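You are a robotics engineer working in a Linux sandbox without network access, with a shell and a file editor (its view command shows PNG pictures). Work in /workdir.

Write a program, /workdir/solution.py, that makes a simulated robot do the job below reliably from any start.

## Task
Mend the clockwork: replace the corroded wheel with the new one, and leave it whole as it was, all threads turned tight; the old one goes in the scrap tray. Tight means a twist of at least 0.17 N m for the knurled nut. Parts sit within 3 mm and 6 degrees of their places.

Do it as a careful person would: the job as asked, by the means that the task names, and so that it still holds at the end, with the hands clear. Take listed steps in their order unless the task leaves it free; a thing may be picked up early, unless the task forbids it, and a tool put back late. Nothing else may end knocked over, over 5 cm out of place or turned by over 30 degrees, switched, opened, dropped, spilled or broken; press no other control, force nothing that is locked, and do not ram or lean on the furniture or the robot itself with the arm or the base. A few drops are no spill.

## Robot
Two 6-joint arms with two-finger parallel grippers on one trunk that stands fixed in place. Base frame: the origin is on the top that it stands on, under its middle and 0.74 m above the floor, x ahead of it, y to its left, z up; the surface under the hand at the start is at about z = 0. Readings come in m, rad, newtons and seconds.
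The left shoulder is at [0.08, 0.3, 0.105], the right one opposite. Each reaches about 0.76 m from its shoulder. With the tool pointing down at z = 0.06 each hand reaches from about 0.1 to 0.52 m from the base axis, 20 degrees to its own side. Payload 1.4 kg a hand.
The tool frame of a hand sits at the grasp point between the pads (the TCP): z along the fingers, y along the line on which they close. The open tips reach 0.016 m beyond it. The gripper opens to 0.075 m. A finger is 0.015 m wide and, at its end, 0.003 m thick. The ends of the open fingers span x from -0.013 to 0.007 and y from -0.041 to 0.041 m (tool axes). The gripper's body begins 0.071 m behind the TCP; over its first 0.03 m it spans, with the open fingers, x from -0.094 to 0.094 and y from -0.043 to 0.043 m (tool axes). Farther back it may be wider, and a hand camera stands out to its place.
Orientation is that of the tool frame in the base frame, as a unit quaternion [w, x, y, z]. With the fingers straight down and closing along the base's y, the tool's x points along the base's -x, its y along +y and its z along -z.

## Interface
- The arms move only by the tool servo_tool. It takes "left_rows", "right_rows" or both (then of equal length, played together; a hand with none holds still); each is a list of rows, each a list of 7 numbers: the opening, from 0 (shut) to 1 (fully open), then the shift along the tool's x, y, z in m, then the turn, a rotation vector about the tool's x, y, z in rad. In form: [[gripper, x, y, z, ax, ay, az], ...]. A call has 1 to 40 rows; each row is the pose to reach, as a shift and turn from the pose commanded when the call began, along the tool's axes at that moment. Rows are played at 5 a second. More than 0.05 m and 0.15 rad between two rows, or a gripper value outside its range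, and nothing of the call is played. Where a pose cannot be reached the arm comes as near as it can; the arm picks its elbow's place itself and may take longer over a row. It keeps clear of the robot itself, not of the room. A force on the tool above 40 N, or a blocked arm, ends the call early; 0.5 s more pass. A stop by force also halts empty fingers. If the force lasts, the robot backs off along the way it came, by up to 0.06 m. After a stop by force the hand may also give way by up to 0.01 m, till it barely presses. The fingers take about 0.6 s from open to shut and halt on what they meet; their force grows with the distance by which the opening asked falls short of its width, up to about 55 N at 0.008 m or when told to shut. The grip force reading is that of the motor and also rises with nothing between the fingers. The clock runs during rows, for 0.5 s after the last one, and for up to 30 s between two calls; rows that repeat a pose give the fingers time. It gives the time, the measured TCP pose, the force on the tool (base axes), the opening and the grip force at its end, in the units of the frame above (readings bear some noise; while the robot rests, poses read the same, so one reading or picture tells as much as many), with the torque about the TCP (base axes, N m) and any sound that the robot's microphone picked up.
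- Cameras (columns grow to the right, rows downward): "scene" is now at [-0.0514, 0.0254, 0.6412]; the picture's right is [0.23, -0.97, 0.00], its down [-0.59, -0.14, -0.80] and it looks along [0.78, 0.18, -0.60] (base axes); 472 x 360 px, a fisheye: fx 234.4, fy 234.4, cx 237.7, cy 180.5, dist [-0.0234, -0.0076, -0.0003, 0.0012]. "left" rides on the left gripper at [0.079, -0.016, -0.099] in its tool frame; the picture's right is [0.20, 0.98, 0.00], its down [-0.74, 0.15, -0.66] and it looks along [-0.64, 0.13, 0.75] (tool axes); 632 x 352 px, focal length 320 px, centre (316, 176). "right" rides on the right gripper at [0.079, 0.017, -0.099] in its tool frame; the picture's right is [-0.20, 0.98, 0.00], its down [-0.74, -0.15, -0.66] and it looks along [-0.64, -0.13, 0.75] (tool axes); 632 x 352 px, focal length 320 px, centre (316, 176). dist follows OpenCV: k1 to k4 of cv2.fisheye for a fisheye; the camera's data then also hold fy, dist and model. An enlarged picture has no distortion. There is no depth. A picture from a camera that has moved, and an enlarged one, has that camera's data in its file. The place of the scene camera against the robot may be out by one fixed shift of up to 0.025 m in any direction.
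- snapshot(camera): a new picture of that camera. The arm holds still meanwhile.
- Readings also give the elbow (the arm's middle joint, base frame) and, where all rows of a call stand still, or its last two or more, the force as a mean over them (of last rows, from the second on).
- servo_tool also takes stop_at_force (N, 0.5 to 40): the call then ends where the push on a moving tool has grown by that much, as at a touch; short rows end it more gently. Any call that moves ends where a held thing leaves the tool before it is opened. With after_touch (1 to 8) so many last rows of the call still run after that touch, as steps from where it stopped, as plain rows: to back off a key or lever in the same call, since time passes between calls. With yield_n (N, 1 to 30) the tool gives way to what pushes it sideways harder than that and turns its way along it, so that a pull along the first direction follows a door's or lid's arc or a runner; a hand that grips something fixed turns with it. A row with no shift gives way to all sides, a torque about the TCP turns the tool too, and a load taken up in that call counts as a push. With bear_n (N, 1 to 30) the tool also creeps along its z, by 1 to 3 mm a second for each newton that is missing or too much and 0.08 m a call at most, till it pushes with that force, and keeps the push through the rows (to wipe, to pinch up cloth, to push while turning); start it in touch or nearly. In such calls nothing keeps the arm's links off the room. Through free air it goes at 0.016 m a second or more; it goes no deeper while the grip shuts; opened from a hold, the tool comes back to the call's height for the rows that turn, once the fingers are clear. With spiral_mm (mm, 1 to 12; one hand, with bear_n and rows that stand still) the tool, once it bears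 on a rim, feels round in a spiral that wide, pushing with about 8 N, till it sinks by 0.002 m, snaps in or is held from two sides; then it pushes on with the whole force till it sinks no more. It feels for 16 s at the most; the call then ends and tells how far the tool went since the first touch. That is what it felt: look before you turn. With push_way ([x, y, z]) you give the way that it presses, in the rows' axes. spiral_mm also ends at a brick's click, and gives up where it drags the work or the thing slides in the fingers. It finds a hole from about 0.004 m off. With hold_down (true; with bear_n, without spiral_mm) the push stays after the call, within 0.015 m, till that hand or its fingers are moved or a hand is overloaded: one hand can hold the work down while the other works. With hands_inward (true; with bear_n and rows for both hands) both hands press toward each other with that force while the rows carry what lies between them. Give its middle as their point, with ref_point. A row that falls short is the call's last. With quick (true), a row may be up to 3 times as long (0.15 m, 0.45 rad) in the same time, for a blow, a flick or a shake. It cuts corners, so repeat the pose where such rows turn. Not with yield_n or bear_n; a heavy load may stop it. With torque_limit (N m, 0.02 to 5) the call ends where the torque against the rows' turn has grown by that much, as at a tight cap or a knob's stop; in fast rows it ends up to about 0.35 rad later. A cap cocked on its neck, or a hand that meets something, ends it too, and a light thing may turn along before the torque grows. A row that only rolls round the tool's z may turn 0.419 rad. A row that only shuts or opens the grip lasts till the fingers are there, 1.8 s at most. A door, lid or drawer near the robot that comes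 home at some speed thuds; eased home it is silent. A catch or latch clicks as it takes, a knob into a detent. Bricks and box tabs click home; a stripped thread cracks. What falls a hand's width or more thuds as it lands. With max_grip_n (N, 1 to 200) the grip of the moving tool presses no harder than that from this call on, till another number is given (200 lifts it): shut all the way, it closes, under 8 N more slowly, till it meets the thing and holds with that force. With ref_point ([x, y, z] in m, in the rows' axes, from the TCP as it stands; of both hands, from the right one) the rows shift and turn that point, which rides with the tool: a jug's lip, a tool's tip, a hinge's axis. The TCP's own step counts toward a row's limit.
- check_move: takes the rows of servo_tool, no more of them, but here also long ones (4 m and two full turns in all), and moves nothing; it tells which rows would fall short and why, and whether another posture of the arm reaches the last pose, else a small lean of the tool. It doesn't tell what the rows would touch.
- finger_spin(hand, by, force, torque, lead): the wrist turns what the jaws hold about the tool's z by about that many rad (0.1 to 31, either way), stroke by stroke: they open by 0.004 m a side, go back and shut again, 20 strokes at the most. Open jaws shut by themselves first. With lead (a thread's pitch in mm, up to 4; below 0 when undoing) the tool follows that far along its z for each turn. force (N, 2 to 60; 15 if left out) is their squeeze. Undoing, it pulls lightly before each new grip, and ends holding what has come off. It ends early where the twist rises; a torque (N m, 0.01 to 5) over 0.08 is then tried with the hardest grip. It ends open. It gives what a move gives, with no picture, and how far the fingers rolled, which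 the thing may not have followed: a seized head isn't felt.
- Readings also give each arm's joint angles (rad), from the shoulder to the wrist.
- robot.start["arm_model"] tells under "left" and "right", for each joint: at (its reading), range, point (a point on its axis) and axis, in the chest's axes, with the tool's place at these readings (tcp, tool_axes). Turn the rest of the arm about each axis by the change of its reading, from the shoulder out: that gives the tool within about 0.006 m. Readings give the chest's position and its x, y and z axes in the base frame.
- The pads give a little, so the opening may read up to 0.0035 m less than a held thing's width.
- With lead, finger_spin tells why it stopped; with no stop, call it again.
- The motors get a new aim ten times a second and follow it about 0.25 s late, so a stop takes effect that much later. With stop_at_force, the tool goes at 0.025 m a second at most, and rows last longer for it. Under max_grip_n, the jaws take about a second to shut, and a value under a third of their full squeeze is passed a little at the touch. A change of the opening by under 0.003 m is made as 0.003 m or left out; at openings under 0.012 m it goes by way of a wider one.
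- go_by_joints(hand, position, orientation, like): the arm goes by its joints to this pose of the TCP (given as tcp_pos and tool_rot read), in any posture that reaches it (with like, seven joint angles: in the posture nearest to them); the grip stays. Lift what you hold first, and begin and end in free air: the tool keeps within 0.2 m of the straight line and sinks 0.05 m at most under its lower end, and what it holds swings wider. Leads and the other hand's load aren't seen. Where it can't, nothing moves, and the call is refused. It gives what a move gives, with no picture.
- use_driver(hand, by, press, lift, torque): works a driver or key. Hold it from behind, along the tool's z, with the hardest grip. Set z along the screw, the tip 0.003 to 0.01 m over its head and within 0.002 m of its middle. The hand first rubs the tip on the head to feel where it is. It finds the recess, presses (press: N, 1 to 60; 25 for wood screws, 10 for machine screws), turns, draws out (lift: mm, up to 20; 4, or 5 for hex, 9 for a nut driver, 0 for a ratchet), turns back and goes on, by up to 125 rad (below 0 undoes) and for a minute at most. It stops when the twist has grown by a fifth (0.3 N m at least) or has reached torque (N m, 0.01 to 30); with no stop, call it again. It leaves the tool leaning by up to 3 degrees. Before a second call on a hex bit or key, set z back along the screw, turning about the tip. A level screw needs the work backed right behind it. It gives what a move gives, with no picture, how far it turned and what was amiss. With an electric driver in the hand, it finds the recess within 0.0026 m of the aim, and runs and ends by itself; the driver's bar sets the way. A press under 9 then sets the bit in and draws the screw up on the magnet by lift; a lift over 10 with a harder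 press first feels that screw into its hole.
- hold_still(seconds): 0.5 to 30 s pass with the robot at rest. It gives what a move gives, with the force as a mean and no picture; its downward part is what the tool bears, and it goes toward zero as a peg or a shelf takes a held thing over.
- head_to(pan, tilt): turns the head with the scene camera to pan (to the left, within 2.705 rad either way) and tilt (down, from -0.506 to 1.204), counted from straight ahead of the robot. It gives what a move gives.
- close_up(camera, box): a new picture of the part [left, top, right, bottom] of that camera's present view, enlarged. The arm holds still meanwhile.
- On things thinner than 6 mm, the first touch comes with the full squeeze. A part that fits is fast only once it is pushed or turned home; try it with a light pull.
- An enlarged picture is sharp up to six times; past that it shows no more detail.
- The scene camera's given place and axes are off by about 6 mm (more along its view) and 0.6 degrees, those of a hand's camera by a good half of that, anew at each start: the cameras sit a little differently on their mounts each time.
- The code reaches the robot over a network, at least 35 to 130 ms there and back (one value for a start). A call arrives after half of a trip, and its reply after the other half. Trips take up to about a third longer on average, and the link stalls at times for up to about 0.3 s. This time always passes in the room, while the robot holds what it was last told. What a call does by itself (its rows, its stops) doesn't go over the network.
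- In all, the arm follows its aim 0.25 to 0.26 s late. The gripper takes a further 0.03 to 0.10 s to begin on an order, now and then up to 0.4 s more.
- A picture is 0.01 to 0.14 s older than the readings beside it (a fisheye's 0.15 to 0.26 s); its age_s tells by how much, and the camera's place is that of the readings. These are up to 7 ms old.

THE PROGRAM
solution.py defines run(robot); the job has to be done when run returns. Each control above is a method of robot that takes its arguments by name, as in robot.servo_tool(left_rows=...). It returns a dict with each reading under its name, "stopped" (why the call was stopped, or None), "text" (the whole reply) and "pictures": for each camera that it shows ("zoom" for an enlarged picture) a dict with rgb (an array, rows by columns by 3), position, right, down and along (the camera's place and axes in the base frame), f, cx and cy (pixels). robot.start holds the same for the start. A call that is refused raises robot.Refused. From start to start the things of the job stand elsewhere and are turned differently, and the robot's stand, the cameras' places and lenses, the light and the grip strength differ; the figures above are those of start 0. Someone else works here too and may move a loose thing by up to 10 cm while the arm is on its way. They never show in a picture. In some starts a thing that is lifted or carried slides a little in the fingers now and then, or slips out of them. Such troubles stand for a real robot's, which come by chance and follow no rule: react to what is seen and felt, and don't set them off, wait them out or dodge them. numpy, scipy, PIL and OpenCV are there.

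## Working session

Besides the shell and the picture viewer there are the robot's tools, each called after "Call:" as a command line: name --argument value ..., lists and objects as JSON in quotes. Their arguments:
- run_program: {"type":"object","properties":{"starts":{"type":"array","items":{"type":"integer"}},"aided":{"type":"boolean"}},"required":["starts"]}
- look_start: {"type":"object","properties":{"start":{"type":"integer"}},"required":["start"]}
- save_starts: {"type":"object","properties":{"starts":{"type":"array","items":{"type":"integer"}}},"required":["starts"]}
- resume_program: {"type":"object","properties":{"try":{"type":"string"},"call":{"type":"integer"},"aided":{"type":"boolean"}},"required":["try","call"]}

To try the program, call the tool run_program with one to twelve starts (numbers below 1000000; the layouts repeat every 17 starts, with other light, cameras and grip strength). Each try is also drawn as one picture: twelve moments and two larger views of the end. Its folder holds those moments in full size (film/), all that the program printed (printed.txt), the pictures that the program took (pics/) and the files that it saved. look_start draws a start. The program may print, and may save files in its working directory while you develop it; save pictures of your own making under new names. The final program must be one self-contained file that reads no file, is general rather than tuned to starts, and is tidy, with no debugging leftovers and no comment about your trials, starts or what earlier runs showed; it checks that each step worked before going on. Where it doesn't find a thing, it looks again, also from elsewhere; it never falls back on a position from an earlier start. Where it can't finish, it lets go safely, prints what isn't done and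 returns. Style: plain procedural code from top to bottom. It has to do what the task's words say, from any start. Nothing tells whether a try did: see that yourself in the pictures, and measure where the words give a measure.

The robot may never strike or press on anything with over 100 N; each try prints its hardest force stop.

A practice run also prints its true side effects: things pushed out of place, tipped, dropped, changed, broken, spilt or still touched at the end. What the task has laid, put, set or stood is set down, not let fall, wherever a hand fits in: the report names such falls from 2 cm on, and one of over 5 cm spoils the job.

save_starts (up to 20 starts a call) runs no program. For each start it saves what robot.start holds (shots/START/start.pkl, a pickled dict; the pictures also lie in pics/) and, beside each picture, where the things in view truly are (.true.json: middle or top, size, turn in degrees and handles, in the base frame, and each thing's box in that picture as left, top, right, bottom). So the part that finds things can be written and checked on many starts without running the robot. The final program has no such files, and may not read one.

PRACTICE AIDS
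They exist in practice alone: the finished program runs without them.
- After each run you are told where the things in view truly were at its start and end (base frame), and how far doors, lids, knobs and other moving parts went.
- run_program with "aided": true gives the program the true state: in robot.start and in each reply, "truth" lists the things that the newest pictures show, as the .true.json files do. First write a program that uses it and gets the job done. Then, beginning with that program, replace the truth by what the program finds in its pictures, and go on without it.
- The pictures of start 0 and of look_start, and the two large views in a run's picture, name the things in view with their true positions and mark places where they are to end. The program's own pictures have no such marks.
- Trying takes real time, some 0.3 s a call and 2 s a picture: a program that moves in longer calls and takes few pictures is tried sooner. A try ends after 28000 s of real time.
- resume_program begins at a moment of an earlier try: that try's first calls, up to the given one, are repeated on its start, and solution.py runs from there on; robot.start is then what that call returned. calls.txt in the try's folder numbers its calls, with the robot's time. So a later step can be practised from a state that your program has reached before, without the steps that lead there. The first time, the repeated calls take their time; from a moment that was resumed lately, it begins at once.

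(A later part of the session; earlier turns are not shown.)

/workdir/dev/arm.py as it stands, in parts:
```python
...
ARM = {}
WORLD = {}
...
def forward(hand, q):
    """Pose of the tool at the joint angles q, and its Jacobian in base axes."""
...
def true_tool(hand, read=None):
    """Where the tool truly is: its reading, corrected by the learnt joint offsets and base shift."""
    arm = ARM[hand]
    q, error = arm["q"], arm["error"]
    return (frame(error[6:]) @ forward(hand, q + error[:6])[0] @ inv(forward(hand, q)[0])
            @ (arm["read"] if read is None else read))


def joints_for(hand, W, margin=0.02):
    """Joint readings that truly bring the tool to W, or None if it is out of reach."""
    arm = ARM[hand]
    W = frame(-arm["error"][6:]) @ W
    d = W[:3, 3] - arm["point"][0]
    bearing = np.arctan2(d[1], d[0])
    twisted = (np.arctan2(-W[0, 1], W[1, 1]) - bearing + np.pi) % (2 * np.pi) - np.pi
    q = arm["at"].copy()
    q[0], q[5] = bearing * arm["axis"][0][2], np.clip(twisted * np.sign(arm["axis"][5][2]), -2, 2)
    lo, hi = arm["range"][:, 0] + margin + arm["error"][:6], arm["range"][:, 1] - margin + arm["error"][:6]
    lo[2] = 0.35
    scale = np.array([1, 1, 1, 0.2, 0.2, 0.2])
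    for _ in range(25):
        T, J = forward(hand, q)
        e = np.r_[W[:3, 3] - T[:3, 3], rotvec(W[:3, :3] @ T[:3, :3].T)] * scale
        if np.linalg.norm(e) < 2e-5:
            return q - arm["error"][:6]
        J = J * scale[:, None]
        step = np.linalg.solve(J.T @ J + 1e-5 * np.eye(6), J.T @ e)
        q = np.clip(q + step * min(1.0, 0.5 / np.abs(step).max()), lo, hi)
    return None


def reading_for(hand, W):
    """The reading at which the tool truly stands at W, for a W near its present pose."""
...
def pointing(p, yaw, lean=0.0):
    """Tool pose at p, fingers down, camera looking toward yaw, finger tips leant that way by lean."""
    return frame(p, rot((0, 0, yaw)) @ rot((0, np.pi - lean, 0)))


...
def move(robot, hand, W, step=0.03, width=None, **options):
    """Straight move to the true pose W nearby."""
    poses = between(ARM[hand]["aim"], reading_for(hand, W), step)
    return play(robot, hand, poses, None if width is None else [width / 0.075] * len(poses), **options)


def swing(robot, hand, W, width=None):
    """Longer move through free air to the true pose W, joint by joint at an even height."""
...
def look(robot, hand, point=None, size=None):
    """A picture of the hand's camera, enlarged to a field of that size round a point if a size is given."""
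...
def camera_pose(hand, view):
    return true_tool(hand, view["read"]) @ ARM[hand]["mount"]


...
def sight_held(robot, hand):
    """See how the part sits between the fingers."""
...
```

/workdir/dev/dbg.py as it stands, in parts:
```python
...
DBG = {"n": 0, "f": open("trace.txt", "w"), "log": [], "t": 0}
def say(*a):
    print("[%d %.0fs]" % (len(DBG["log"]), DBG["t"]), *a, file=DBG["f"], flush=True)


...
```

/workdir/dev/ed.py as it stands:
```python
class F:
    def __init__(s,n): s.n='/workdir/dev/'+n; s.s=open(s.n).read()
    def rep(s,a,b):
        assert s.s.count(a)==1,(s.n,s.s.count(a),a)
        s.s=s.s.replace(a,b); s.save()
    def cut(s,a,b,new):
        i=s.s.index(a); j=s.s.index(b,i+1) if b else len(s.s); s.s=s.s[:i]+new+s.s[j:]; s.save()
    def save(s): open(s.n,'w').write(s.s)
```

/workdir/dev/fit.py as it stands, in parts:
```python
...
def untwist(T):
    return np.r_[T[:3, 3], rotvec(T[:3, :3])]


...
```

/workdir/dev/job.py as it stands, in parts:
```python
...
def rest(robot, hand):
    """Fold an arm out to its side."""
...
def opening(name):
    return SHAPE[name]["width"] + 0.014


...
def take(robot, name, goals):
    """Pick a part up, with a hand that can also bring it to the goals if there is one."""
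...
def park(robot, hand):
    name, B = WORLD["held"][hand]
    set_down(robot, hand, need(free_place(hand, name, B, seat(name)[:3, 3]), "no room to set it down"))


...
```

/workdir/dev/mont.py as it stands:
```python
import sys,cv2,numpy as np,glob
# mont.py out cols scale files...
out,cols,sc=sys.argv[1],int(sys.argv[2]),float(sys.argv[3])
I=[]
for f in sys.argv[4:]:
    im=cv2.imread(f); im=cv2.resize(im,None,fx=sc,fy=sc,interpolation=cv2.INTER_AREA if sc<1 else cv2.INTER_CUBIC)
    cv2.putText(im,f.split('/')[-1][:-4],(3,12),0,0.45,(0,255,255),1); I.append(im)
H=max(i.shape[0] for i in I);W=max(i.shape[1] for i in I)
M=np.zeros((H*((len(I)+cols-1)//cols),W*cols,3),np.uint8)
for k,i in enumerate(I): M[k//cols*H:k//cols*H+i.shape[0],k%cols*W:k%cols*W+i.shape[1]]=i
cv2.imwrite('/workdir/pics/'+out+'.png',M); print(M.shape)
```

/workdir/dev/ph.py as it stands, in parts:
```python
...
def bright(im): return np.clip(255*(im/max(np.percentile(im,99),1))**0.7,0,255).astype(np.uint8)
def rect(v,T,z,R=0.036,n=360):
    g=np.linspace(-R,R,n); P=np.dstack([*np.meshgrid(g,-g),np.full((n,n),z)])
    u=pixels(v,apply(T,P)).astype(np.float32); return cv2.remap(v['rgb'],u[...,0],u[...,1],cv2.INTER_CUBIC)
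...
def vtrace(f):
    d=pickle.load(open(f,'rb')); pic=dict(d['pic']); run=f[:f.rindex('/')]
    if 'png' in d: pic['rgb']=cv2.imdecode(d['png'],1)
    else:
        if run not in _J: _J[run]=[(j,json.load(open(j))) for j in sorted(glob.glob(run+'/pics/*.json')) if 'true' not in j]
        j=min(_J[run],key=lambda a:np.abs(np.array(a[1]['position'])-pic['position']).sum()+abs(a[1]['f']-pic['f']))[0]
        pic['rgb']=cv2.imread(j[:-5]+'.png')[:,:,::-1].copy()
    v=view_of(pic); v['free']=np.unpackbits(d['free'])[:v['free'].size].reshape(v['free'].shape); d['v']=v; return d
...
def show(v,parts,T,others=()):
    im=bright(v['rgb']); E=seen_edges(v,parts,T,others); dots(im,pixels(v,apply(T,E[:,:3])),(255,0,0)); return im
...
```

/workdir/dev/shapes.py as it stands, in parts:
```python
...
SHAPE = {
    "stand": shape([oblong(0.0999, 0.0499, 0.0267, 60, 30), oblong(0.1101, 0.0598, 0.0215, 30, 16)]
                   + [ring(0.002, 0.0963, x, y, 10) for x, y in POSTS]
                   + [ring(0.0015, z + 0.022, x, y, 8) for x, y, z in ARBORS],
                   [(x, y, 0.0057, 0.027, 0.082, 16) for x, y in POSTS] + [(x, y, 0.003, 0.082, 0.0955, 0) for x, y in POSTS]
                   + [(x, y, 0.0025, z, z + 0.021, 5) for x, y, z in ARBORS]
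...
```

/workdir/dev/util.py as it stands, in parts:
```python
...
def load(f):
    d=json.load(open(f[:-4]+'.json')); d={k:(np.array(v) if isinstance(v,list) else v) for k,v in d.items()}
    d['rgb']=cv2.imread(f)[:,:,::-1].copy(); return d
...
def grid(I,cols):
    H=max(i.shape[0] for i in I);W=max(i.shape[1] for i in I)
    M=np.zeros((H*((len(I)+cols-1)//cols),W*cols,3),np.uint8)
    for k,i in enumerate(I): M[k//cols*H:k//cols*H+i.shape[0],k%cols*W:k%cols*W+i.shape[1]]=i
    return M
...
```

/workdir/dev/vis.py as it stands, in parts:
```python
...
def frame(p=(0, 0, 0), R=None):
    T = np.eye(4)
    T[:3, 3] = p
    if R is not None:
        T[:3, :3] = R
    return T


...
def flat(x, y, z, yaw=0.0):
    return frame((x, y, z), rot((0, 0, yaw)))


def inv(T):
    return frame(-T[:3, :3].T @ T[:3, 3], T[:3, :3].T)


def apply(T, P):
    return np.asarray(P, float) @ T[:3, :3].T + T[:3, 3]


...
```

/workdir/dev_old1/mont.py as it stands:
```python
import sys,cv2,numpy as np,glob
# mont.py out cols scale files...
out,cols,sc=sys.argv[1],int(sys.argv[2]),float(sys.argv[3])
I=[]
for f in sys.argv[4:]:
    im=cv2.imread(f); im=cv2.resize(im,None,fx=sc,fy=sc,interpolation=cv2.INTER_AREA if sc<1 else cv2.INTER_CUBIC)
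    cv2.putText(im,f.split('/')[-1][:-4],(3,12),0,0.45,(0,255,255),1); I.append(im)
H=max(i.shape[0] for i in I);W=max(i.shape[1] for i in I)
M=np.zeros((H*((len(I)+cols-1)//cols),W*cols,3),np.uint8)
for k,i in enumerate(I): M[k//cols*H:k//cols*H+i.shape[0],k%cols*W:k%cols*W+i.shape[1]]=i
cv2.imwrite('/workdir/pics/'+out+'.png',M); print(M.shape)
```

View /workdir/pics/m.png

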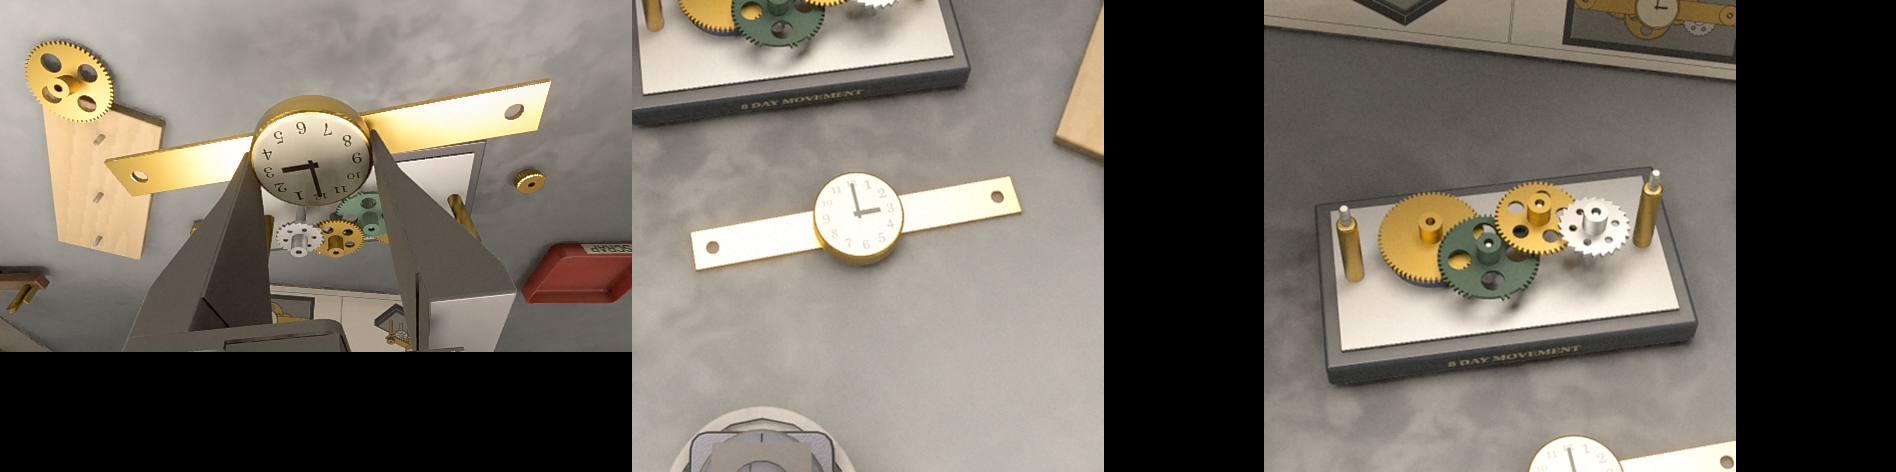

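```bash
cd /workdir/runs/019_start47; grep -n -E "MISHAP|STOPPED|search|=====|GAVE" trace.txt | cut -c1-160; sed -n '/put_back second nut/,/MISHAP/p' trace.txt | grep -E "thread|take|MISH" | cut -c1-200
```

```text
3:[14 10s] search new wheel [ 0.2219  0.2724 -0.0001 -0.0034 -0.0027  0.2271] stand [ 0.4105  0.1438  0.      0.      0.     -1.5413] tray [0.4448 0.5272]
4:[14 10s] ===== take_off first nut
33:[51 97s] ===== take_off second nut
59:[82 174s] MISHAP second nut the arm fell short
64:[91 184s] ===== take_off bridge
76:[112 204s] ===== take_off escape wheel
87:[132 224s] ===== take_off third wheel
99:[155 246s] ===== throw_out old wheel
112:[178 268s] ===== put_back new wheel
140:[218 300s] ===== put_back third wheel
168:[259 331s] ===== put_back escape wheel
202:[309 368s] ===== put_back bridge
230:[344 399s] ===== put_back first nut
271:[408 498s] STOPPED servo_tool stopped in row 2 (left hand): the torque grew by the amount asked; the commanded pose is now the measured one
287:[421 509s] ===== put_back second nut
387:[533 572s] MISHAP second nut it does not go on
449:[627 705s] STOPPED servo_tool stopped in row 8 (left hand): the torque grew by the amount asked; the commanded pose is now the measured one
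[421 509s] take second nut left [-0.0005  0.      0.02   -0.     -2.9916 -0.    ]
[443 528s] thread second nut above 7.0 off 3.0 [-2.8  0.4] [-0.1 -0.2 -0. ] lag [ 2.9 -1.3 -3.3]
[446 529s] thread second nut above 2.5 off 0.4 [-0.1  0.3] [-0.  -0.1 -0. ] lag [ 2.5 -1.3 -3.7]
[449 531s] thread second nut above 1.9 off 0.8 [-0.4 -0.7] [-0. -0. -0.] lag [ 2.7 -0.3 -0.8]
[452 532s] thread second nut above 1.7 off 0.8 [-0.4 -0.7] [ 0.  0. -0.] lag [ 2.7 -0.2  2.9]
[455 534s] thread second nut above 1.8 off 0.6 [-0.2 -0.5] [ 0.  0. -0.] lag [ 2.5 -0.6  6.7]
[458 536s] thread second nut above 1.7 off 1.0 [-0.3 -0.8] [ 0.2  0.2 -0. ] lag [ 3.  -0.2 10.6]
[461 537s] thread second nut above 1.7 off 0.8 [-0.2 -0.6] [ 0.2  0.3 -0. ] lag [ 2.9 -0.5 10.5]
[464 538s] thread second nut above 2.0 off 0.7 [-0.1 -0.4] [ 0.3  0.5 -0. ] lag [ 3.  -0.8 14.7]
[467 540s] thread second nut above 1.6 off 0.7 [ 0.2 -0.5] [ 0.2  0.3 -0. ] lag [ 3.1 -1.1 18.1]
[470 542s] thread second nut above 1.9 off 1.4 [-0.5 -0.8] [ 0.5  0.8 -0. ] lag [ 3.9 -0.6 22.5]
[475 545s] thread second nut above 1.8 off 0.2 [ 0.1 -0.2] [ 0.  0. -0.] lag [ 5.  -2.6 23.2]
[478 546s] thread second nut above 1.9 off 1.1 [-0.7 -0.9] [ 0.  0. -0.] lag [ 6.2 -2.3 27.1]
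[481 548s] thread second nut above 1.9 off 1.4 [-0.6 -1. ] [ 0.3  0.5 -0. ] lag [ 6.9 -2.7 27.4]
[484 549s] thread second nut above 1.9 off 1.3 [-0.7 -0.7] [ 0.3  0.5 -0. ] lag [ 7.8 -3.  27.4]
[487 551s] thread second nut above 1.9 off 1.1 [-0.5 -0.8] [ 0.1  0.2 -0. ] lag [ 8.4 -4.4 27.7]
[490 552s] thread second nut above 1.7 off 1.3 [-0.6 -0.9] [ 0.2  0.4 -0. ] lag [ 9.3 -4.8 28.1]
[493 553s] thread second nut above 1.9 off 1.0 [-0.5 -0.9] [ 0.  0. -0.] lag [10.1 -5.5 28.3]
[496 555s] thread second nut above 1.9 off 1.1 [-0.5 -0.8] [ 0.1  0.3 -0. ] lag [10.8 -5.9 28.7]
[499 556s] thread second nut above 1.9 off 1.1 [-0.4 -0.9] [ 0.   0.1 -0. ] lag [11.4 -6.9 29. ]
[502 558s] thread second nut above 1.8 off 1.0 [-0.3 -0.8] [ 0.2  0.3 -0. ] lag [12.1 -7.2 29.3]
[505 559s] thread second nut above 2.0 off 1.2 [-0.5 -0.9] [ 0.2  0.4 -0. ] lag [12.6 -7.8 29.4]
[508 560s] thread second nut above 1.9 off 1.2 [-0. -1.] [ 0.2  0.3 -0. ] lag [13.1 -8.1 29.7]
[511 562s] thread second nut above 1.8 off 1.3 [ 0.5 -0.9] [ 0.1  0.3 -0. ] lag [12.9 -9.1 29.7]
[514 563s] thread second nut above 2.0 off 1.4 [ 0.3 -1.3] [ 0.  0. -0.] lag [13.  -9.2 29.9]
[517 564s] thread second nut above 2.0 off 1.4 [ 0.3 -1.3] [ 0.  0. -0.] lag [13.  -9.6 30.2]
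[520 566s] thread second nut above 1.8 off 1.5 [ 0.2 -1.5] [-0.  0. -0.] lag [ 12.8 -10.3  30.6]
[523 567s] thread second nut above 2.1 off 1.8 [ 0.2 -1.7] [ 0.   0.1 -0. ] lag [ 13.3 -10.1  31.1]
[526 568s] thread second nut above 2.1 off 1.3 [ 0.8 -0.9] [ 0.   0.2 -0. ] lag [ 12.5 -11.   31.2]
[529 570s] thread second nut above 1.7 off 1.5 [ 1.3 -0.6] [-0.   0.1 -0. ] lag [ 11.8 -11.9  31.2]
[532 571s] thread second nut above 1.9 off 1.7 [ 0.6 -1.5] [-0.   0.1 -0. ] lag [ 11.8 -11.7  31.6]
[533 572s] MISHAP second nut it does not go on
```

```bash
cd /workdir/runs; for s in 34 35 36 37 38 39 40 47; do echo == $s; grep -E "out of reach," 019_start$s/trace.txt | cut -c1-260 | head -4; done; for s in 37 39; do grep -E "MISHAP|search|set down" 019_start$s/trace.txt | cut -c1-200 | head -12; done
```

```text
== 34
== 35
== 36
[82 172s] servo_tool left hand out of reach, approached as far as the arm can: row 3 (row 3: joint 4 at its end (1 is at the shoulder); short by 0.008 m and 0.0 rad)
[180 262s] servo_tool left hand out of reach, approached as far as the arm can: row 20 (row 20: the arm would meet the other arm; short by 0.022 m and 0.07 rad)
[193 279s] servo_tool left hand out of reach, approached as far as the arm can: row 26 (row 26: the arm would meet the other arm; short by 0.004 m and 0.0 rad)
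[210 300s] servo_tool left hand out of reach, approached as far as the arm can: row 1 (row 1: the arm would meet the robot's body; short by 0.003 m and 0.0 rad)
== 37
== 38
[74 174s] servo_tool left hand out of reach, approached as far as the arm can: row 3 (row 3: joint 4 at its end (1 is at the shoulder); short by 0.007 m and 0.0 rad)
== 39
== 40
[526 641s] servo_tool right hand out of reach, approached as far as the arm can: row 1 (row 1: the arm can't take that pose from this posture; short by 0.0 m and 0.07 rad) | stops so far: 1, the hardest at 40 N
== 47
[81 174s] servo_tool left hand out of reach, approached as far as the arm can: row 2 (row 2: joint 4 at its end (1 is at the shoulder); short by 0.007 m and 0.0 rad)
[15 9s] search new wheel [ 0.3418 -0.2097  0.001  -0.0025  0.0009  1.0565] stand [ 0.2601 -0.0235  0.     -0.     -0.     -2.1262] tray [0.3896 0.2288]
[51 95s] set down first nut [ 0.2798  0.1608  0.0011 -0.0105 -0.0071  2.3866]
[88 179s] set down second nut [ 0.2406 -0.2037  0.001  -0.0145  0.0011  1.7314]
[109 199s] set down bridge [0.1536 0.0857 0.0034 0.0381 0.0164 1.2575]
[130 218s] set down escape wheel [ 0.3654 -0.1163  0.0005 -0.0053 -0.0095 -2.56  ]
[150 236s] set down third wheel [ 0.2401 -0.4548 -0.0001  0.0177  0.0192  2.5425]
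[176 260s] set down old wheel [ 0.3914  0.2361  0.0014  0.0097  0.0225 -1.3146]
[307 353s] MISHAP bridge it is not where it was
[318 360s] search bridge [ 0.174   0.1715 -0.0011 -0.0198 -0.0328  1.2608] stand [ 0.2607 -0.0237  0.     -0.     -0.     -2.1258] tray [0.3904 0.2288]
[320 368s] MISHAP bridge out of reach
[331 372s] search bridge [ 0.1742  0.1716 -0.0018 -0.0204 -0.0328  1.2609] stand [ 0.2602 -0.0237  0.     -0.     -0.     -2.126 ] tray [0.3901 0.2285]
[333 379s] MISHAP bridge out of reach
[15 9s] search new wheel [ 0.1664  0.      0.0014  0.0031 -0.0043  0.6472] stand [ 0.277   0.2359  0.     -0.     -0.     -1.9641] tray [0.4536 0.5296]
[51 95s] set down first nut [ 0.3176  0.4211  0.0019  0.0022 -0.0216  2.6879]
[89 184s] set down second nut [ 0.202   0.0843  0.0031  0.0289 -0.0132  2.4034]
[112 205s] set down bridge [ 0.3757  0.1035  0.0006 -0.0063 -0.0028 -2.6325]
[131 224s] set down escape wheel [ 0.1347  0.1025  0.0027 -0.0018  0.0274  2.4312]
[152 243s] set down third wheel [ 0.241   0.4311  0.0012  0.01    0.0248 -0.9645]
[176 265s] set down old wheel [0.4506 0.5326 0.0065 0.0171 0.0107 0.0134]
[261 327s] MISHAP escape wheel it is not where it was
[273 334s] search escape wheel [ 0.069   0.0544  0.001   0.001  -0.0074  0.3328] stand [ 0.2771  0.2359  0.     -0.     -0.     -1.9651] tray [0.4536 0.5296]
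[273 334s] MISHAP escape wheel out of reach
[273 334s] MISHAP escape wheel out of reach
[273 334s] MISHAP escape wheel out of reach
```

```bash
cd /workdir/runs/019_start47; sed -n '/put_back second nut/,/MISHAP/p' trace.txt | head -30 | cut -c1-170; sed -n '/MISHAP second nut it does/,$p' trace.txt | grep -E "thread|take|nut \[|set down|v1" | head -44| cut -c1-170
```

```text
[421 509s] ===== put_back second nut
[421 509s] take second nut left [-0.0005  0.      0.02   -0.     -2.9916 -0.    ]
[424 513s] v150 second nut  s 0.66 n 64 d [-0.3 -0.3  4. ] [ 1.7  3.1 -0. ]
[426 515s] v151 second nut  s 0.73 n 64 d [ 0.4  0.2 -2. ] [-0.8 -2.4 -0. ]
[428 516s] v152 second nut  s 0.80 n 64 d [ 0.4  1.2 -1. ] [-0.4 -0.8  0. ]
[430 518s] v153 second nut  s 0.80 n 64 d [ 0.2 -0.  -0.5] [-0.2 -0.3 -0. ]
[434 522s] shut on second nut left stand-frame [  63.8 -118.9   22.1] lag [ 2.7 -1.9 -1.2] tilt [ 6.2 -6.6] q6 0.01 F [1.  0.3 0.4] M [ 0.01  0.02 -0.03] w 0.0235
[436 523s] v154 second nut  s 0.74 n 53 d [-0.8  1.  -0. ] [-0.5  0.5 -0.4]
[439 526s] v155 second nut  s 0.83 n 53 d [0.1 0.1 0. ] [ 0.4 -0.3  0.3]
[440 526s] v156 stand left s 0.60 n 303 d [0.1 2.1 0. ] [ 0.3 -0.6  0.3]
[442 528s] v157 second nut  s 0.83 n 53 d [0.1 0.  0.1] [ 0.1 -0.   0.1]
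[443 528s] v158 stand left s 0.62 n 306 d [ 0.6 -0.3  0.8] [-0.  -0.2 -0.1]
[443 528s] thread second nut above 7.0 off 3.0 [-2.8  0.4] [-0.1 -0.2 -0. ] lag [ 2.9 -1.3 -3.3]
[445 529s] v159 second nut  s 0.76 n 53 d [0. 0. 0.] [0. 0. 0.]
[446 529s] v160 stand left s 0.61 n 316 d [-0.2  0.   0.2] [ 0.1 -0.  -0. ]
[446 529s] thread second nut above 2.5 off 0.4 [-0.1  0.3] [-0.  -0.1 -0. ] lag [ 2.5 -1.3 -3.7]
[448 531s] v161 second nut  s 0.84 n 53 d [0. 0. 0.] [0. 0. 0.]
[449 531s] v162 stand left s 0.59 n 318 d [-0.1 -0.  -0.3] [-0.  0. -0.]
[449 531s] thread second nut above 1.9 off 0.8 [-0.4 -0.7] [-0. -0. -0.] lag [ 2.7 -0.3 -0.8]
[451 532s] v163 second nut  s 0.84 n 53 d [ 0. -0. -0.] [-0.  -0.1 -0. ]
[452 532s] v164 stand left s 0.60 n 318 d [ 0.5 -0.3 -0.1] [ 0.  -0.  -0.1]
[452 532s] thread second nut above 1.7 off 0.8 [-0.4 -0.7] [ 0.  0. -0.] lag [ 2.7 -0.2  2.9]
[454 534s] v165 second nut  s 0.84 n 53 d [0.1 0.  0. ] [-0.  -0.1 -0. ]
[455 534s] v166 stand left s 0.62 n 322 d [ 0.6 -0.3 -0.3] [-0.  -0.  -0.1]
[455 534s] thread second nut above 1.8 off 0.6 [-0.2 -0.5] [ 0.  0. -0.] lag [ 2.5 -0.6  6.7]
[457 536s] v167 second nut  s 0.83 n 53 d [0. 0. 0.] [0. 0. 0.]
[458 536s] v168 stand left s 0.62 n 322 d [ 0.   0.1 -0.1] [0. 0. 0.]
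[458 536s] thread second nut above 1.7 off 1.0 [-0.3 -0.8] [ 0.2  0.2 -0. ] lag [ 3.  -0.2 10.6]
[460 537s] v169 second nut  s 0.82 n 53 d [0. 0. 0.] [-0. -0. -0.]
[461 537s] v170 stand left s 0.61 n 323 d [ 0.3 -0.3 -0.1] [-0.   0.  -0.1]
[542 581s] set down second nut [ 0.3004  0.0717  0.0044 -0.0127  0.0104  1.3766]
[542 581s] take second nut left [-0.0005  0.      0.02   -0.     -2.9916 -0.    ]
[562 598s] thread second nut above 6.2 off 0.6 [-0.5 -0. ] [-0.1 -0.1 -0. ] lag [ 0.7 -0.3 -4.4]
[566 600s] thread second nut above 2.2 off 1.2 [-0.3 -1.1] [-0. -0. -0.] lag [ 1.7  0.  -4.1]
[570 603s] thread second nut above 2.9 off 0.3 [ 0.1 -0.3] [-0. -0. -0.] lag [ 1.8  1.5 -3.6]
[573 604s] thread second nut above 2.1 off 0.9 [-0.9  0.2] [ 0. -0. -0.] lag [ 2.9  1.2 -0.7]
[580 609s] thread second nut above 3.8 off 2.7 [-0.8  2.6] [ 0.  0. -0.] lag [ 1.2 -1.   0.8]
[587 614s] thread second nut above 1.2 off 0.9 [0.8 0.4] [ 0.  0. -0.] lag [ 2.5 -3.4 -0.8]
[594 619s] thread second nut above 2.5 off 2.5 [-1.3 -2.2] [ 0.  0. -0.] lag [ 1.7  0.3 -0.2]
[599 622s] thread second nut above 2.8 off 1.3 [-0.6 -1.1] [ 0.  0. -0.] lag [2.6 1.  0.1]
[602 624s] thread second nut above 3.3 off 0.6 [0.  0.6] [ 0.  0. -0.] lag [2.8 0.6 0.7]
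[605 625s] thread second nut above -3.2 off 1.9 [1.7 0.7] [ 0. -0. -0.] lag [ 1.7  0.4 -1.7]
[610 629s] nut [-0.6 -0.1  7.2]
[621 675s] nut [-0.6 -0.2  3. ]
[632 708s] nut [-0.6 -0.3  1. ]
```

```bash
cd /workdir/runs/019_start47; python3 - <<'E'
import sys; sys.path.insert(0,'/workdir/dev')
from ph import *
I=[]
for n in (157,158,163,164):
    d=vtrace('/workdir/runs/019_start47/v%03d.pkl'%n); I.append(cv2.resize(show(d['v'],d['parts'],d['found']['pose'],d['others']),None,fx=1.4,fy=1.4,interpolation=cv2.INTER_CUBIC))
save('m',grid(I,2))
E
```

```text
(no output)
```

View /workdir/pics/m.png

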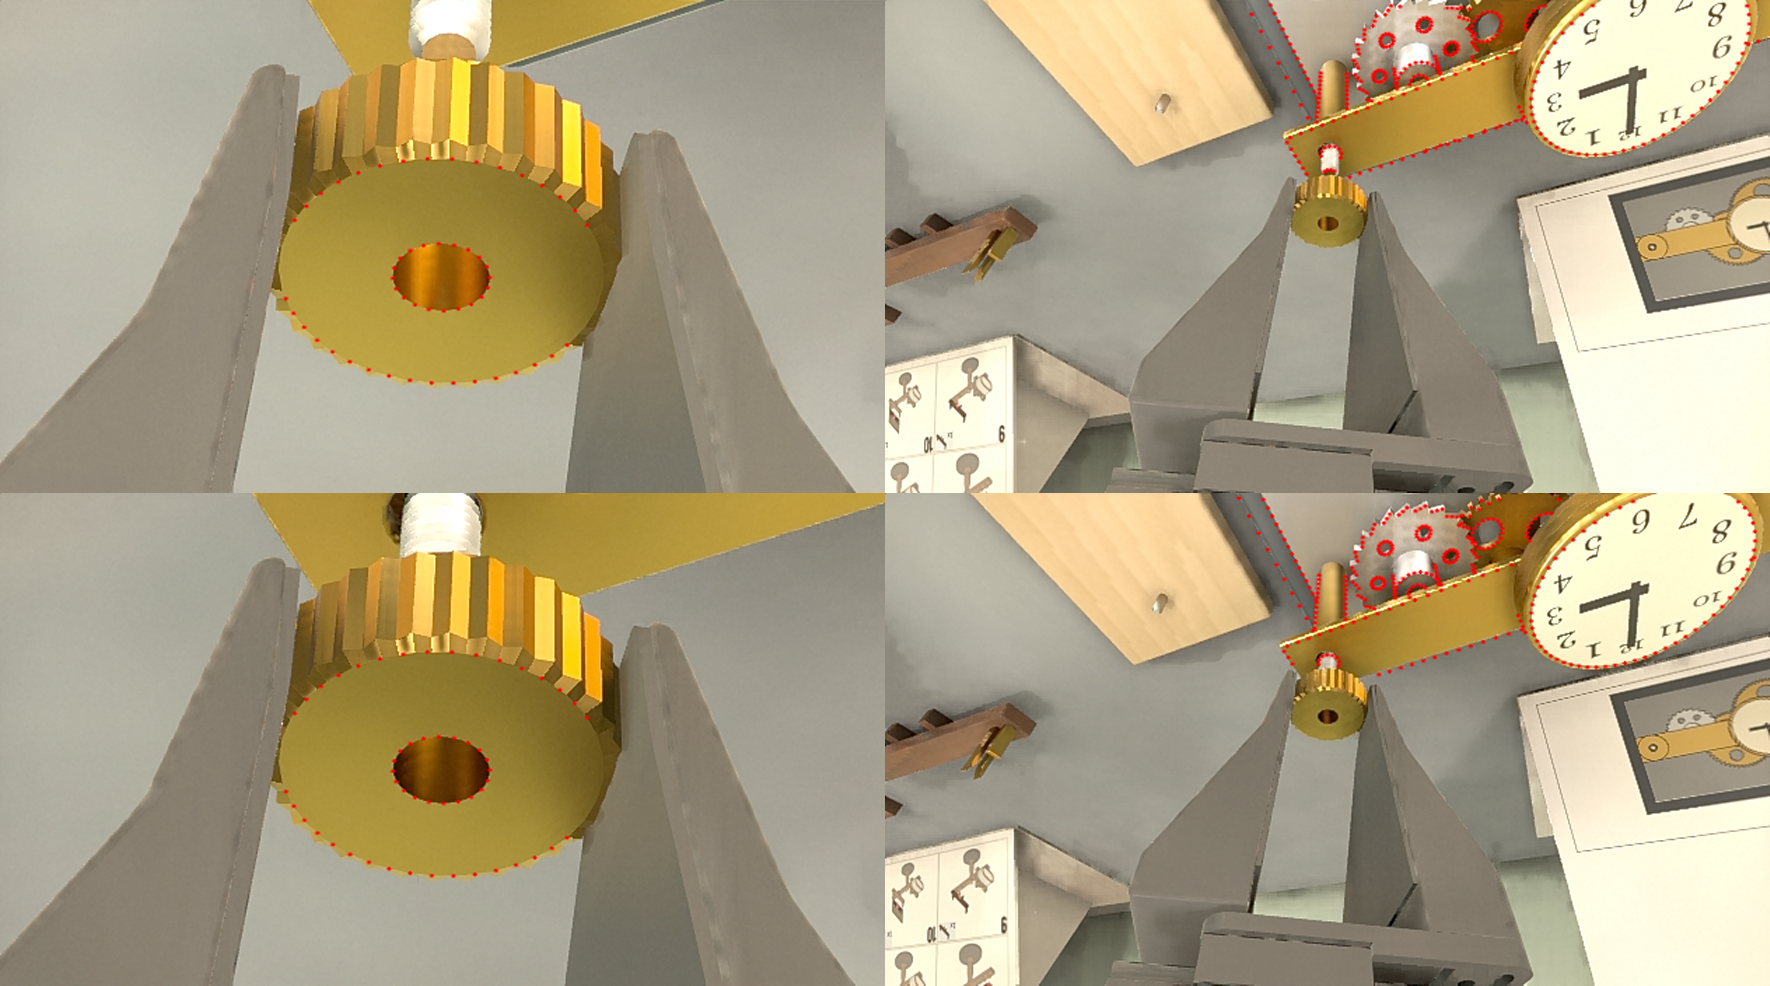

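```bash
cd /workdir/runs/019_start40; sed -n '595,640p' trace.txt | grep -v "stops so far: 1, the hardest at 40 N$" | cut -c1-220; python3 - <<'E'
import sys; sys.path.insert(0,'/workdir/dev')
from ph import *
L=pickle.load(open('log.pkl','rb'))
for n,name,k,r,t in L[520:528]:
    print(n,name,{a:(len(b) if 'rows' in a else b) for a,b in k.items() if a not in('box','like','position','orientation')}, np.round(k['right_rows'][0],3) if 'right_rows' in k else '', r['right_joint angles'], r['right_moment'])
I=[]
for s in (34,35,36,37,38,39,40,47):
    for f in sorted(glob.glob(f'/workdir/runs/019_start{s}/v0[23]*.pkl')):
        if pickle.load(open(f,'rb'))['tag']=='bridge':
            d=vtrace(f); I.append(bright(rect(d['v'],d['found']['pose'],0.016,0.03,240))); break
save('m',grid(I,8))
print(pickle.load(open('ck_16_s0.pkl','rb'))[0]['right']['range'])
E
```

```text
[516 632s] STOPPED servo_tool stopped in row 20 (right hand): the torque grew by the amount asked; the commanded pose is now the measured one
[516 632s] servo_tool stops so far: 1, the hardest at 40 N | stopped in row 20 (right hand): the torque grew by the amount asked; the commanded pose is now the measured one
[516 632s] slow to 0.41 of -1.34 right stand-frame [ 88.3  -0.1 104.9] lag [0. 0. 0.] tilt [ 0.5 -0.2] q6 0.14 F [-1.1 -0.1 -0.5] M [-0.02 -0.06 -0.06] w 0.0234
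[517 633s] torque 0.17 lag 0.036
[518 634s] torque 0.17 lag 0.049
[519 635s] torque 0.27 lag 0.053
[520 636s] torque 0.29 lag 0.054
[521 636s] torque 0.32 lag 0.059
[522 637s] torque 0.41 lag 0.061
[523 638s] torque 0.38 lag 0.065
[524 638s] torque 0.42 lag 0.075
[525 640s] torque 0.59 lag 0.072
[527 642s] MISHAP second nut the arm fell short
[530 644s] v192 stand right s 0.59 n 413 d [2.4 0.8 0.7] [-0.6  0.4 -0.1]
[532 645s] v193 stand right s 0.55 n 411 d [ 0.3  0.4 -0.3] [-0.   0.1  0. ]
[534 646s] v194 stand right s 0.55 n 396 d [-0.7  0.  -0.2] [0.1 0.  0.2]
[536 647s] v195 stand right s 0.56 n 393 d [-0.3 -0.4 -0.1] [-0.  -0.   0.2]
[537 647s] v196 second nut  s 0.62 n 64 d [ 0.2 -0.1 -3.2] [-0.5  0.  -0. ]
[537 647s] nut [-0.  -0.2 -0.7]
[539 651s] STOPPED servo_tool stopped in row 2 (right hand): the torque grew by the amount asked; the commanded pose is now the measured one
[539 651s] servo_tool stops so far: 1, the hardest at 40 N | stopped in row 2 (right hand): the torque grew by the amount asked; the commanded pose is now the measured one
[539 651s] slow to 2.64 of -1.34 right stand-frame [ 91.2   1.4 104.9] lag [0. 0. 0.] tilt [-0.4 -0.5] q6 -1.95 F [0.6 1.3 0.7] M [ 0.01 -0.18 -0.07] w 0.0236
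[540 652s] torque 0.38 lag 0.055
[541 653s] torque 0.37 lag 0.055
[542 654s] torque 0.35 lag 0.041
521 servo_tool {'right_rows': 1} [ 0.    0.    0.   -0.    0.   -0.    0.05] [0.613, 0.316, 0.0, 1.534, 1.253, 1.553, 0.356] [-0.03, 0.0, 0.32]
522 servo_tool {'right_rows': 1} [ 0.    0.    0.   -0.    0.   -0.    0.05] [0.611, 0.309, 0.0, 1.541, 1.248, 1.559, 0.4] [0.05, 0.18, 0.42]
523 servo_tool {'right_rows': 1} [ 0.    0.    0.   -0.    0.   -0.    0.05] [0.604, 0.307, 0.0, 1.545, 1.25, 1.555, 0.44] [-0.01, 0.02, 0.38]
524 servo_tool {'right_rows': 1} [ 0.    0.    0.   -0.    0.   -0.    0.05] [0.6, 0.305, 0.0, 1.548, 1.251, 1.555, 0.475] [0.18, -0.04, 0.42]
525 servo_tool {'right_rows': 1} [ 0.    0.    0.   -0.    0.   -0.    0.05] [0.593, 0.3, 0.0, 1.555, 1.248, 1.555, 0.522] [-0.02, 0.1, 0.59]
526 servo_tool {'right_rows': 5, 'quick': True} [0.467 0.    0.    0.    0.    0.    0.   ] [0.595, 0.3, 0.0, 1.555, 1.248, 1.557, 0.518] [-0.01, 0.04, 0.03]
527 go_by_joints {'hand': 'right'}  [0.597, 0.3, 0.0, 1.555, 1.248, 1.557, 0.518] [-0.01, -0.01, 0.03]
528 servo_tool {'right_rows': 2} [ 0.467 -0.     0.001 -0.018  0.     0.     0.   ] [0.597, 0.3, 0.0, 1.415, 1.384, 1.557, 0.518] [0.01, -0.03, 0.01]
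[[-2.5831  3.0194]
 [-1.5359  2.0595]
 [ 0.0349  3.0543]
 [-1.5359  1.5359]
 [ 0.0349  3.1067]
 [-2.0595  2.0595]]
```

View /workdir/pics/m.png

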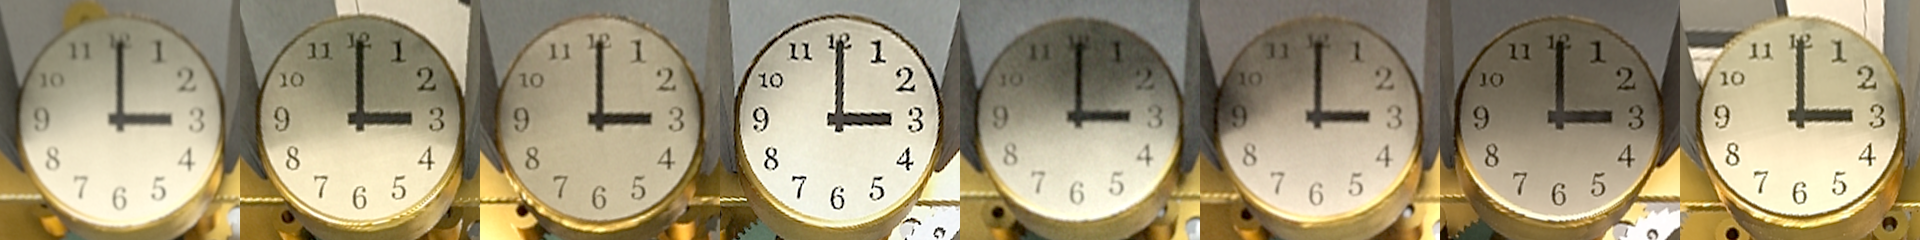

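```bash
cd /workdir/dev; cp -r /workdir/dev /workdir/dev_old2
python3 - <<'E'
from ed import F
f=F('arm.py')
f.rep('''    d = W[:3, 3] - arm["point"][0]
    bearing = np.arctan2(d[1], d[0])
    twisted = (np.arctan2(-W[0, 1], W[1, 1]) - bearing + np.pi) % (2 * np.pi) - np.pi
    q = arm["at"].copy()
    q[0], q[5] = bearing * arm["axis"][0][2], np.clip(twisted * np.sign(arm["axis"][5][2]), -2, 2)
''','''    d = W[:3, 3] - 0.15 * W[:3, 2] - arm["point"][0]
    q = arm["at"].copy()
    q[0] = np.arctan2(d[1], d[0]) * arm["axis"][0][2]
    R = forward(hand, q)[0][:3, :3].T @ W[:3, :3]
    q[5] = np.clip(np.arctan2(R[1, 0] - R[0, 1], R[0, 0] + R[1, 1]) * arm["axis"][5] @ arm["home"][:3, 2], -2, 2)
''')
E
cat > t_hand.py <<'E'
from ph import *
a,w=pickle.load(open('/workdir/runs/019_start34/ck_14_s0.pkl','rb')) if 0 else pickle.load(open(sorted(glob.glob('/workdir/runs/019_start34/ck_*s6.pkl'))[0],'rb'))
ARM.update(a); WORLD.update(w)
print({k:v[:2,3] for k,v in w['loose'].items()}, ARM['left']['point'], ARM['left']['axis'], ARM['left']['at'])
for x in (.2,.26,.32,.38):
  for hand in ARM:
    s=ARM[hand]['side']
    out=[]
    for back in (0.01,0.12):
      for roll in (0,.785,-.785,1.57,-1.57):
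        W=pointing((x,s*back,.22),-s*np.pi/2,np.pi/2)@flat(0,0,0,roll)
        q=joints_for(hand,W,.05); out.append(None if q is None else q.round(1).tolist())
    print(x,hand,[o is not None for o in out],out[0],out[5])
E
python3 t_hand.py; ls /workdir/runs/019_start34/ck*
```

```text
{'tray': array([0.4104, 0.4808]), 'new wheel': array([0.2234, 0.086 ]), 'first nut': array([0.3681, 0.3338]), 'second nut': array([0.2888, 0.1498]), 'bridge': array([0.3656, 0.1872]), 'escape wheel': array([0.2107, 0.1604]), 'third wheel': array([0.0664, 0.5452]), 'old wheel': array([0.4096, 0.4848])} [[0.0601 0.3    0.0641]
 [0.0801 0.2998 0.105 ]
 [0.1942 0.299  0.3431]
 [0.4464 0.2973 0.3504]
 [0.4843 0.2971 0.2756]
 [0.4441 0.2972 0.2411]] [[ 0.      0.     -1.    ]
 [ 0.0069  1.      0.    ]
 [ 0.0069  1.      0.    ]
 [ 0.0069  1.      0.    ]
 [ 0.9998 -0.0069 -0.0209]
 [ 0.0209  0.0033  0.9998]] [0.007  0.447  1.3348 1.3806 1.5673 0.0056]
0.2 left [True, True, True, True, True, True, True, True, True, True] [0.8, -0.7, 2.7, -0.4, 0.8, -0.0] [0.1, -1.0, 2.7, -0.2, 0.1, -0.0]
0.2 right [True, True, True, True, True, True, False, True, False, True] [0.7, -0.6, 2.7, -0.5, 0.7, -0.0] [0.1, -0.9, 2.7, -0.3, 0.1, 0.0]
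0.26 left [True, True, True, True, True, True, True, True, True, True] [0.6, -0.4, 2.6, -0.6, 0.6, -0.0] [0.1, -0.6, 2.6, -0.5, 0.1, -0.0]
0.26 right [True, True, True, True, True, False, False, False, False, True] [0.6, -0.4, 2.5, -0.6, 0.6, -0.0] None
0.32 left [True, True, True, True, True, False, True, False, True, False] [0.5, -0.2, 2.4, -0.7, 0.5, -0.0] None
0.32 right [True, True, True, True, True, False, False, False, False, False] [0.4, -0.1, 2.4, -0.7, 0.4, -0.0] None
0.38 left [True, True, True, True, True, False, False, False, False, False] [0.4, 0.0, 2.2, -0.7, 0.4, -0.0] None
0.38 right [True, True, True, True, True, False, False, False, False, False] [0.4, 0.1, 2.2, -0.7, 0.4, -0.0] None
/workdir/runs/019_start34/ck_106_s3.pkl
/workdir/runs/019_start34/ck_128_s4.pkl
/workdir/runs/019_start34/ck_147_s5.pkl
/workdir/runs/019_start34/ck_15_s0.pkl
/workdir/runs/019_start34/ck_169_s6.pkl
/workdir/runs/019_start34/ck_212_s7.pkl
/workdir/runs/019_start34/ck_253_s8.pkl
/workdir/runs/019_start34/ck_290_s9.pkl
/workdir/runs/019_start34/ck_327_s10.pkl
/workdir/runs/019_start34/ck_471_s11.pkl
/workdir/runs/019_start34/ck_51_s1.pkl
/workdir/runs/019_start34/ck_86_s2.pkl
```

```bash
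cd /workdir/dev; cat > e12.py <<'E'


def photo(robot, hand, point, size, tag):
    view = look(robot, hand, point, size)
    DBG["p"] = DBG.get("p", 0) + 1
    cv2.imwrite("p%03d.png" % DBG["p"], view["rgb"][:, :, ::-1])
    pickle.dump({"tag": tag, "hand": hand, "pic": DBG["pic"], "free": np.packbits(view["free"]), "ARM": ARM, "WORLD": WORLD,
                 "camera": camera_pose(hand, view), "part": [true_tool(h) @ B for h, (n, B) in WORLD["held"].items()]}, open("p%03d.pkl" % DBG["p"], "wb"))


def rows_for(hand, poses, width):
    return [[float(width / 0.075), *map(float, untwist(inv(ARM[hand]["aim"]) @ reading_for(hand, W)))] for W in poses]


def main(robot):
    a, w = pickle.load(open("/workdir/runs/019_start34/ck_169_s6.pkl", "rb")) if os.path.exists("/workdir/runs/019_start34/ck_169_s6.pkl") else pickle.loads(CK)
    ARM.update(a); WORLD.update(w)
    for name in ("new wheel", "third wheel", "escape wheel", "first nut", "bridge"):
        say("=====", name)
        giver = take(robot, name, [])
        taker = "right" if giver == "left" else "left"
        s = ARM[giver]["side"]
        B = WORLD["held"][giver][1]
        Wg = pointing((0.22, 0.02 * s, 0.22), -s * np.pi / 2, np.pi / 2) @ flat(0, 0, 0, s * np.pi / 2 * (name != "bridge"))
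        swing(robot, giver, Wg)
        sight_held(robot, giver)
        P = true_tool(giver) @ WORLD["held"][giver][1]
        c = apply(P, (0, 0, 0.005))
        Wt = pointing(c - (0, 0.01 * s, 0), s * np.pi / 2, np.pi / 2)
        ARM[taker]["resting"] = False
        swing(robot, taker, Wt @ frame((0, 0, -0.07)), 0.07)
        photo(robot, taker, c, None, name)
        photo(robot, taker, c, 2.4 * SHAPE[name]["radius"] + 0.05, name)
        say("check", robot.check_move(**{taker + "_rows": rows_for(taker, [Wt @ frame((0, 0, z)) for z in (-0.03, -0.01, 0, 0.01, 0.02)], opening(name))})["text"])
        say("check", robot.check_move(**{taker + "_rows": rows_for(taker, [Wt @ frame((0, 0, z)) for z in (-0.03, -0.01, 0, 0.01, 0.02)], 0.012)})["text"])
        for dx in (0, -0.04):
            move(robot, taker, Wt @ frame((dx, 0, -0.035)))
            photo(robot, taker, c, None, name)
            photo(robot, taker, c, 2.4 * SHAPE[name]["radius"] + 0.03, name)
        move(robot, taker, Wt @ frame((0, 0, -0.07)))
        rest(robot, taker)
        swing(robot, giver, pointing((0.25, 0.15 * s, 0.15), -0.6 * s))
        park(robot, giver)
E
python3 - <<'E'
import base64
d=open('/workdir/runs/019_start34/ck_169_s6.pkl','rb').read()
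import zlib
s=open('/workdir/dev/e12.py').read().replace('pickle.load(open("/workdir/runs/019_start34/ck_169_s6.pkl", "rb")) if os.path.exists("/workdir/runs/019_start34/ck_169_s6.pkl") else pickle.loads(CK)','pickle.load(open("/workdir/runs/019_start34/ck_169_s6.pkl", "rb"))')
open('/workdir/dev/e12.py','w').write(s)
E
grep -n "restore" e1*.py | head -3; ./mk e12.py
```

```text
(no output)
```

Call:
resume_program --try "019_start34" --call 169

```text
start 34: the program ran to its end; ended at 447 s after 192 calls; force stops 0; side effects: none; picture: runs/020_start34/film.png
truly, at the start (base frame, m): movement stand middle [0.226, 0.327, 0.048], turned -100.0 degrees; third wheel middle [0.227, 0.302, 0.059], turned -100.0 degrees; escape wheel middle [0.207, 0.276, 0.066], turned -100.0 degrees; new wheel middle [0.214, 0.09, 0.013], turned -42.0 degrees; dial bridge middle [0.226, 0.327, 0.09], turned -100.0 degrees; knurled nut middle [0.21, 0.24, 0.091], turned -100.0 degrees; corroded wheel middle [0.215, 0.338, 0.052], turned -100.0 degrees; movement scrap top [0.395, 0.48, 0.004], turned -90.0 degrees; card carrier middle [0.39, -0.31, 0.029], turned 0.0 degrees; lens board middle [0.3, -0.31, 0.037], turned 0.0 degrees; scrap tray middle [0.395, 0.48, 0.011], turned -90.0 degrees; eye hood middle [0.199, -0.31, 0.031], turned 0.0 degrees; leaflet middle [0.553, 0.096, 0.133], turned -96.0 degrees; slide rail middle [0.43, -0.595, 0.011], turned -90.0 degrees; peg board middle [0.23, 0.01, 0.012], turned -112.0 degrees; leaflet middle [0.604, -0.585, 0.133], turned -90.0 degrees
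truly, at the end (base frame, m): movement stand middle [0.226, 0.327, 0.048], turned -100.0 degrees; spring barrel middle [0.245, 0.364, 0.043], turned -100.0 degrees; third wheel middle [0.058, 0.546, 0.013], turned -60.0 degrees; escape wheel middle [0.202, 0.161, 0.013], turned -158.0 degrees; new wheel middle [0.414, 0.354, 0.013], turned 19.0 degrees; dial bridge middle [0.364, 0.19, 0.008], turned -110.0 degrees; knurled nut middle [0.347, 0.316, 0.007], turned -51.0 degrees; knurled nut middle [0.28, 0.154, 0.007], turned 145.0 degrees; dividing fin middle [0.19, -0.45, 0.03], turned -90.0 degrees; leaflet middle [0.553, 0.096, 0.133], turned -96.0 degrees; eye hood middle [0.199, -0.31, 0.031], turned 0.0 degrees; peg board middle [0.23, 0.01, 0.012], turned -112.0 degrees; lens board middle [0.3, -0.31, 0.037], turned 0.0 degrees; scrap tray middle [0.395, 0.48, 0.011], turned -90.0 degrees; card carrier middle [0.39, -0.31, 0.029], turned 0.0 degrees; slide rail middle [0.43, -0.595, 0.011], turned -90.0 degrees
```

```bash
cd /workdir/runs/020_start34; grep -E "=====|check|out of reach" trace.txt | cut -c1-330 | grep -v "check_move"; python3 ../../dev/mont.py m 3 1 p001.png p002.png p004.png p007.png p008.png p010.png p013.png p014.png p016.png p019.png p020.png p022.png p025.png p026.png p028.png
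```

```text
[0 0s] ===== new wheel
[19 267s] check every row is in reach
[20 267s] check every row is in reach
[37 286s] ===== third wheel
[56 308s] check every row is in reach
[57 308s] check every row is in reach
[74 328s] ===== escape wheel
[94 349s] check every row is in reach
[95 349s] check every row is in reach
[112 367s] ===== first nut
[134 389s] check every row is in reach
[135 389s] check every row is in reach
[152 408s] ===== bridge
[174 429s] check every row is in reach
[175 429s] check every row is in reach
(1760, 1896, 3)
```

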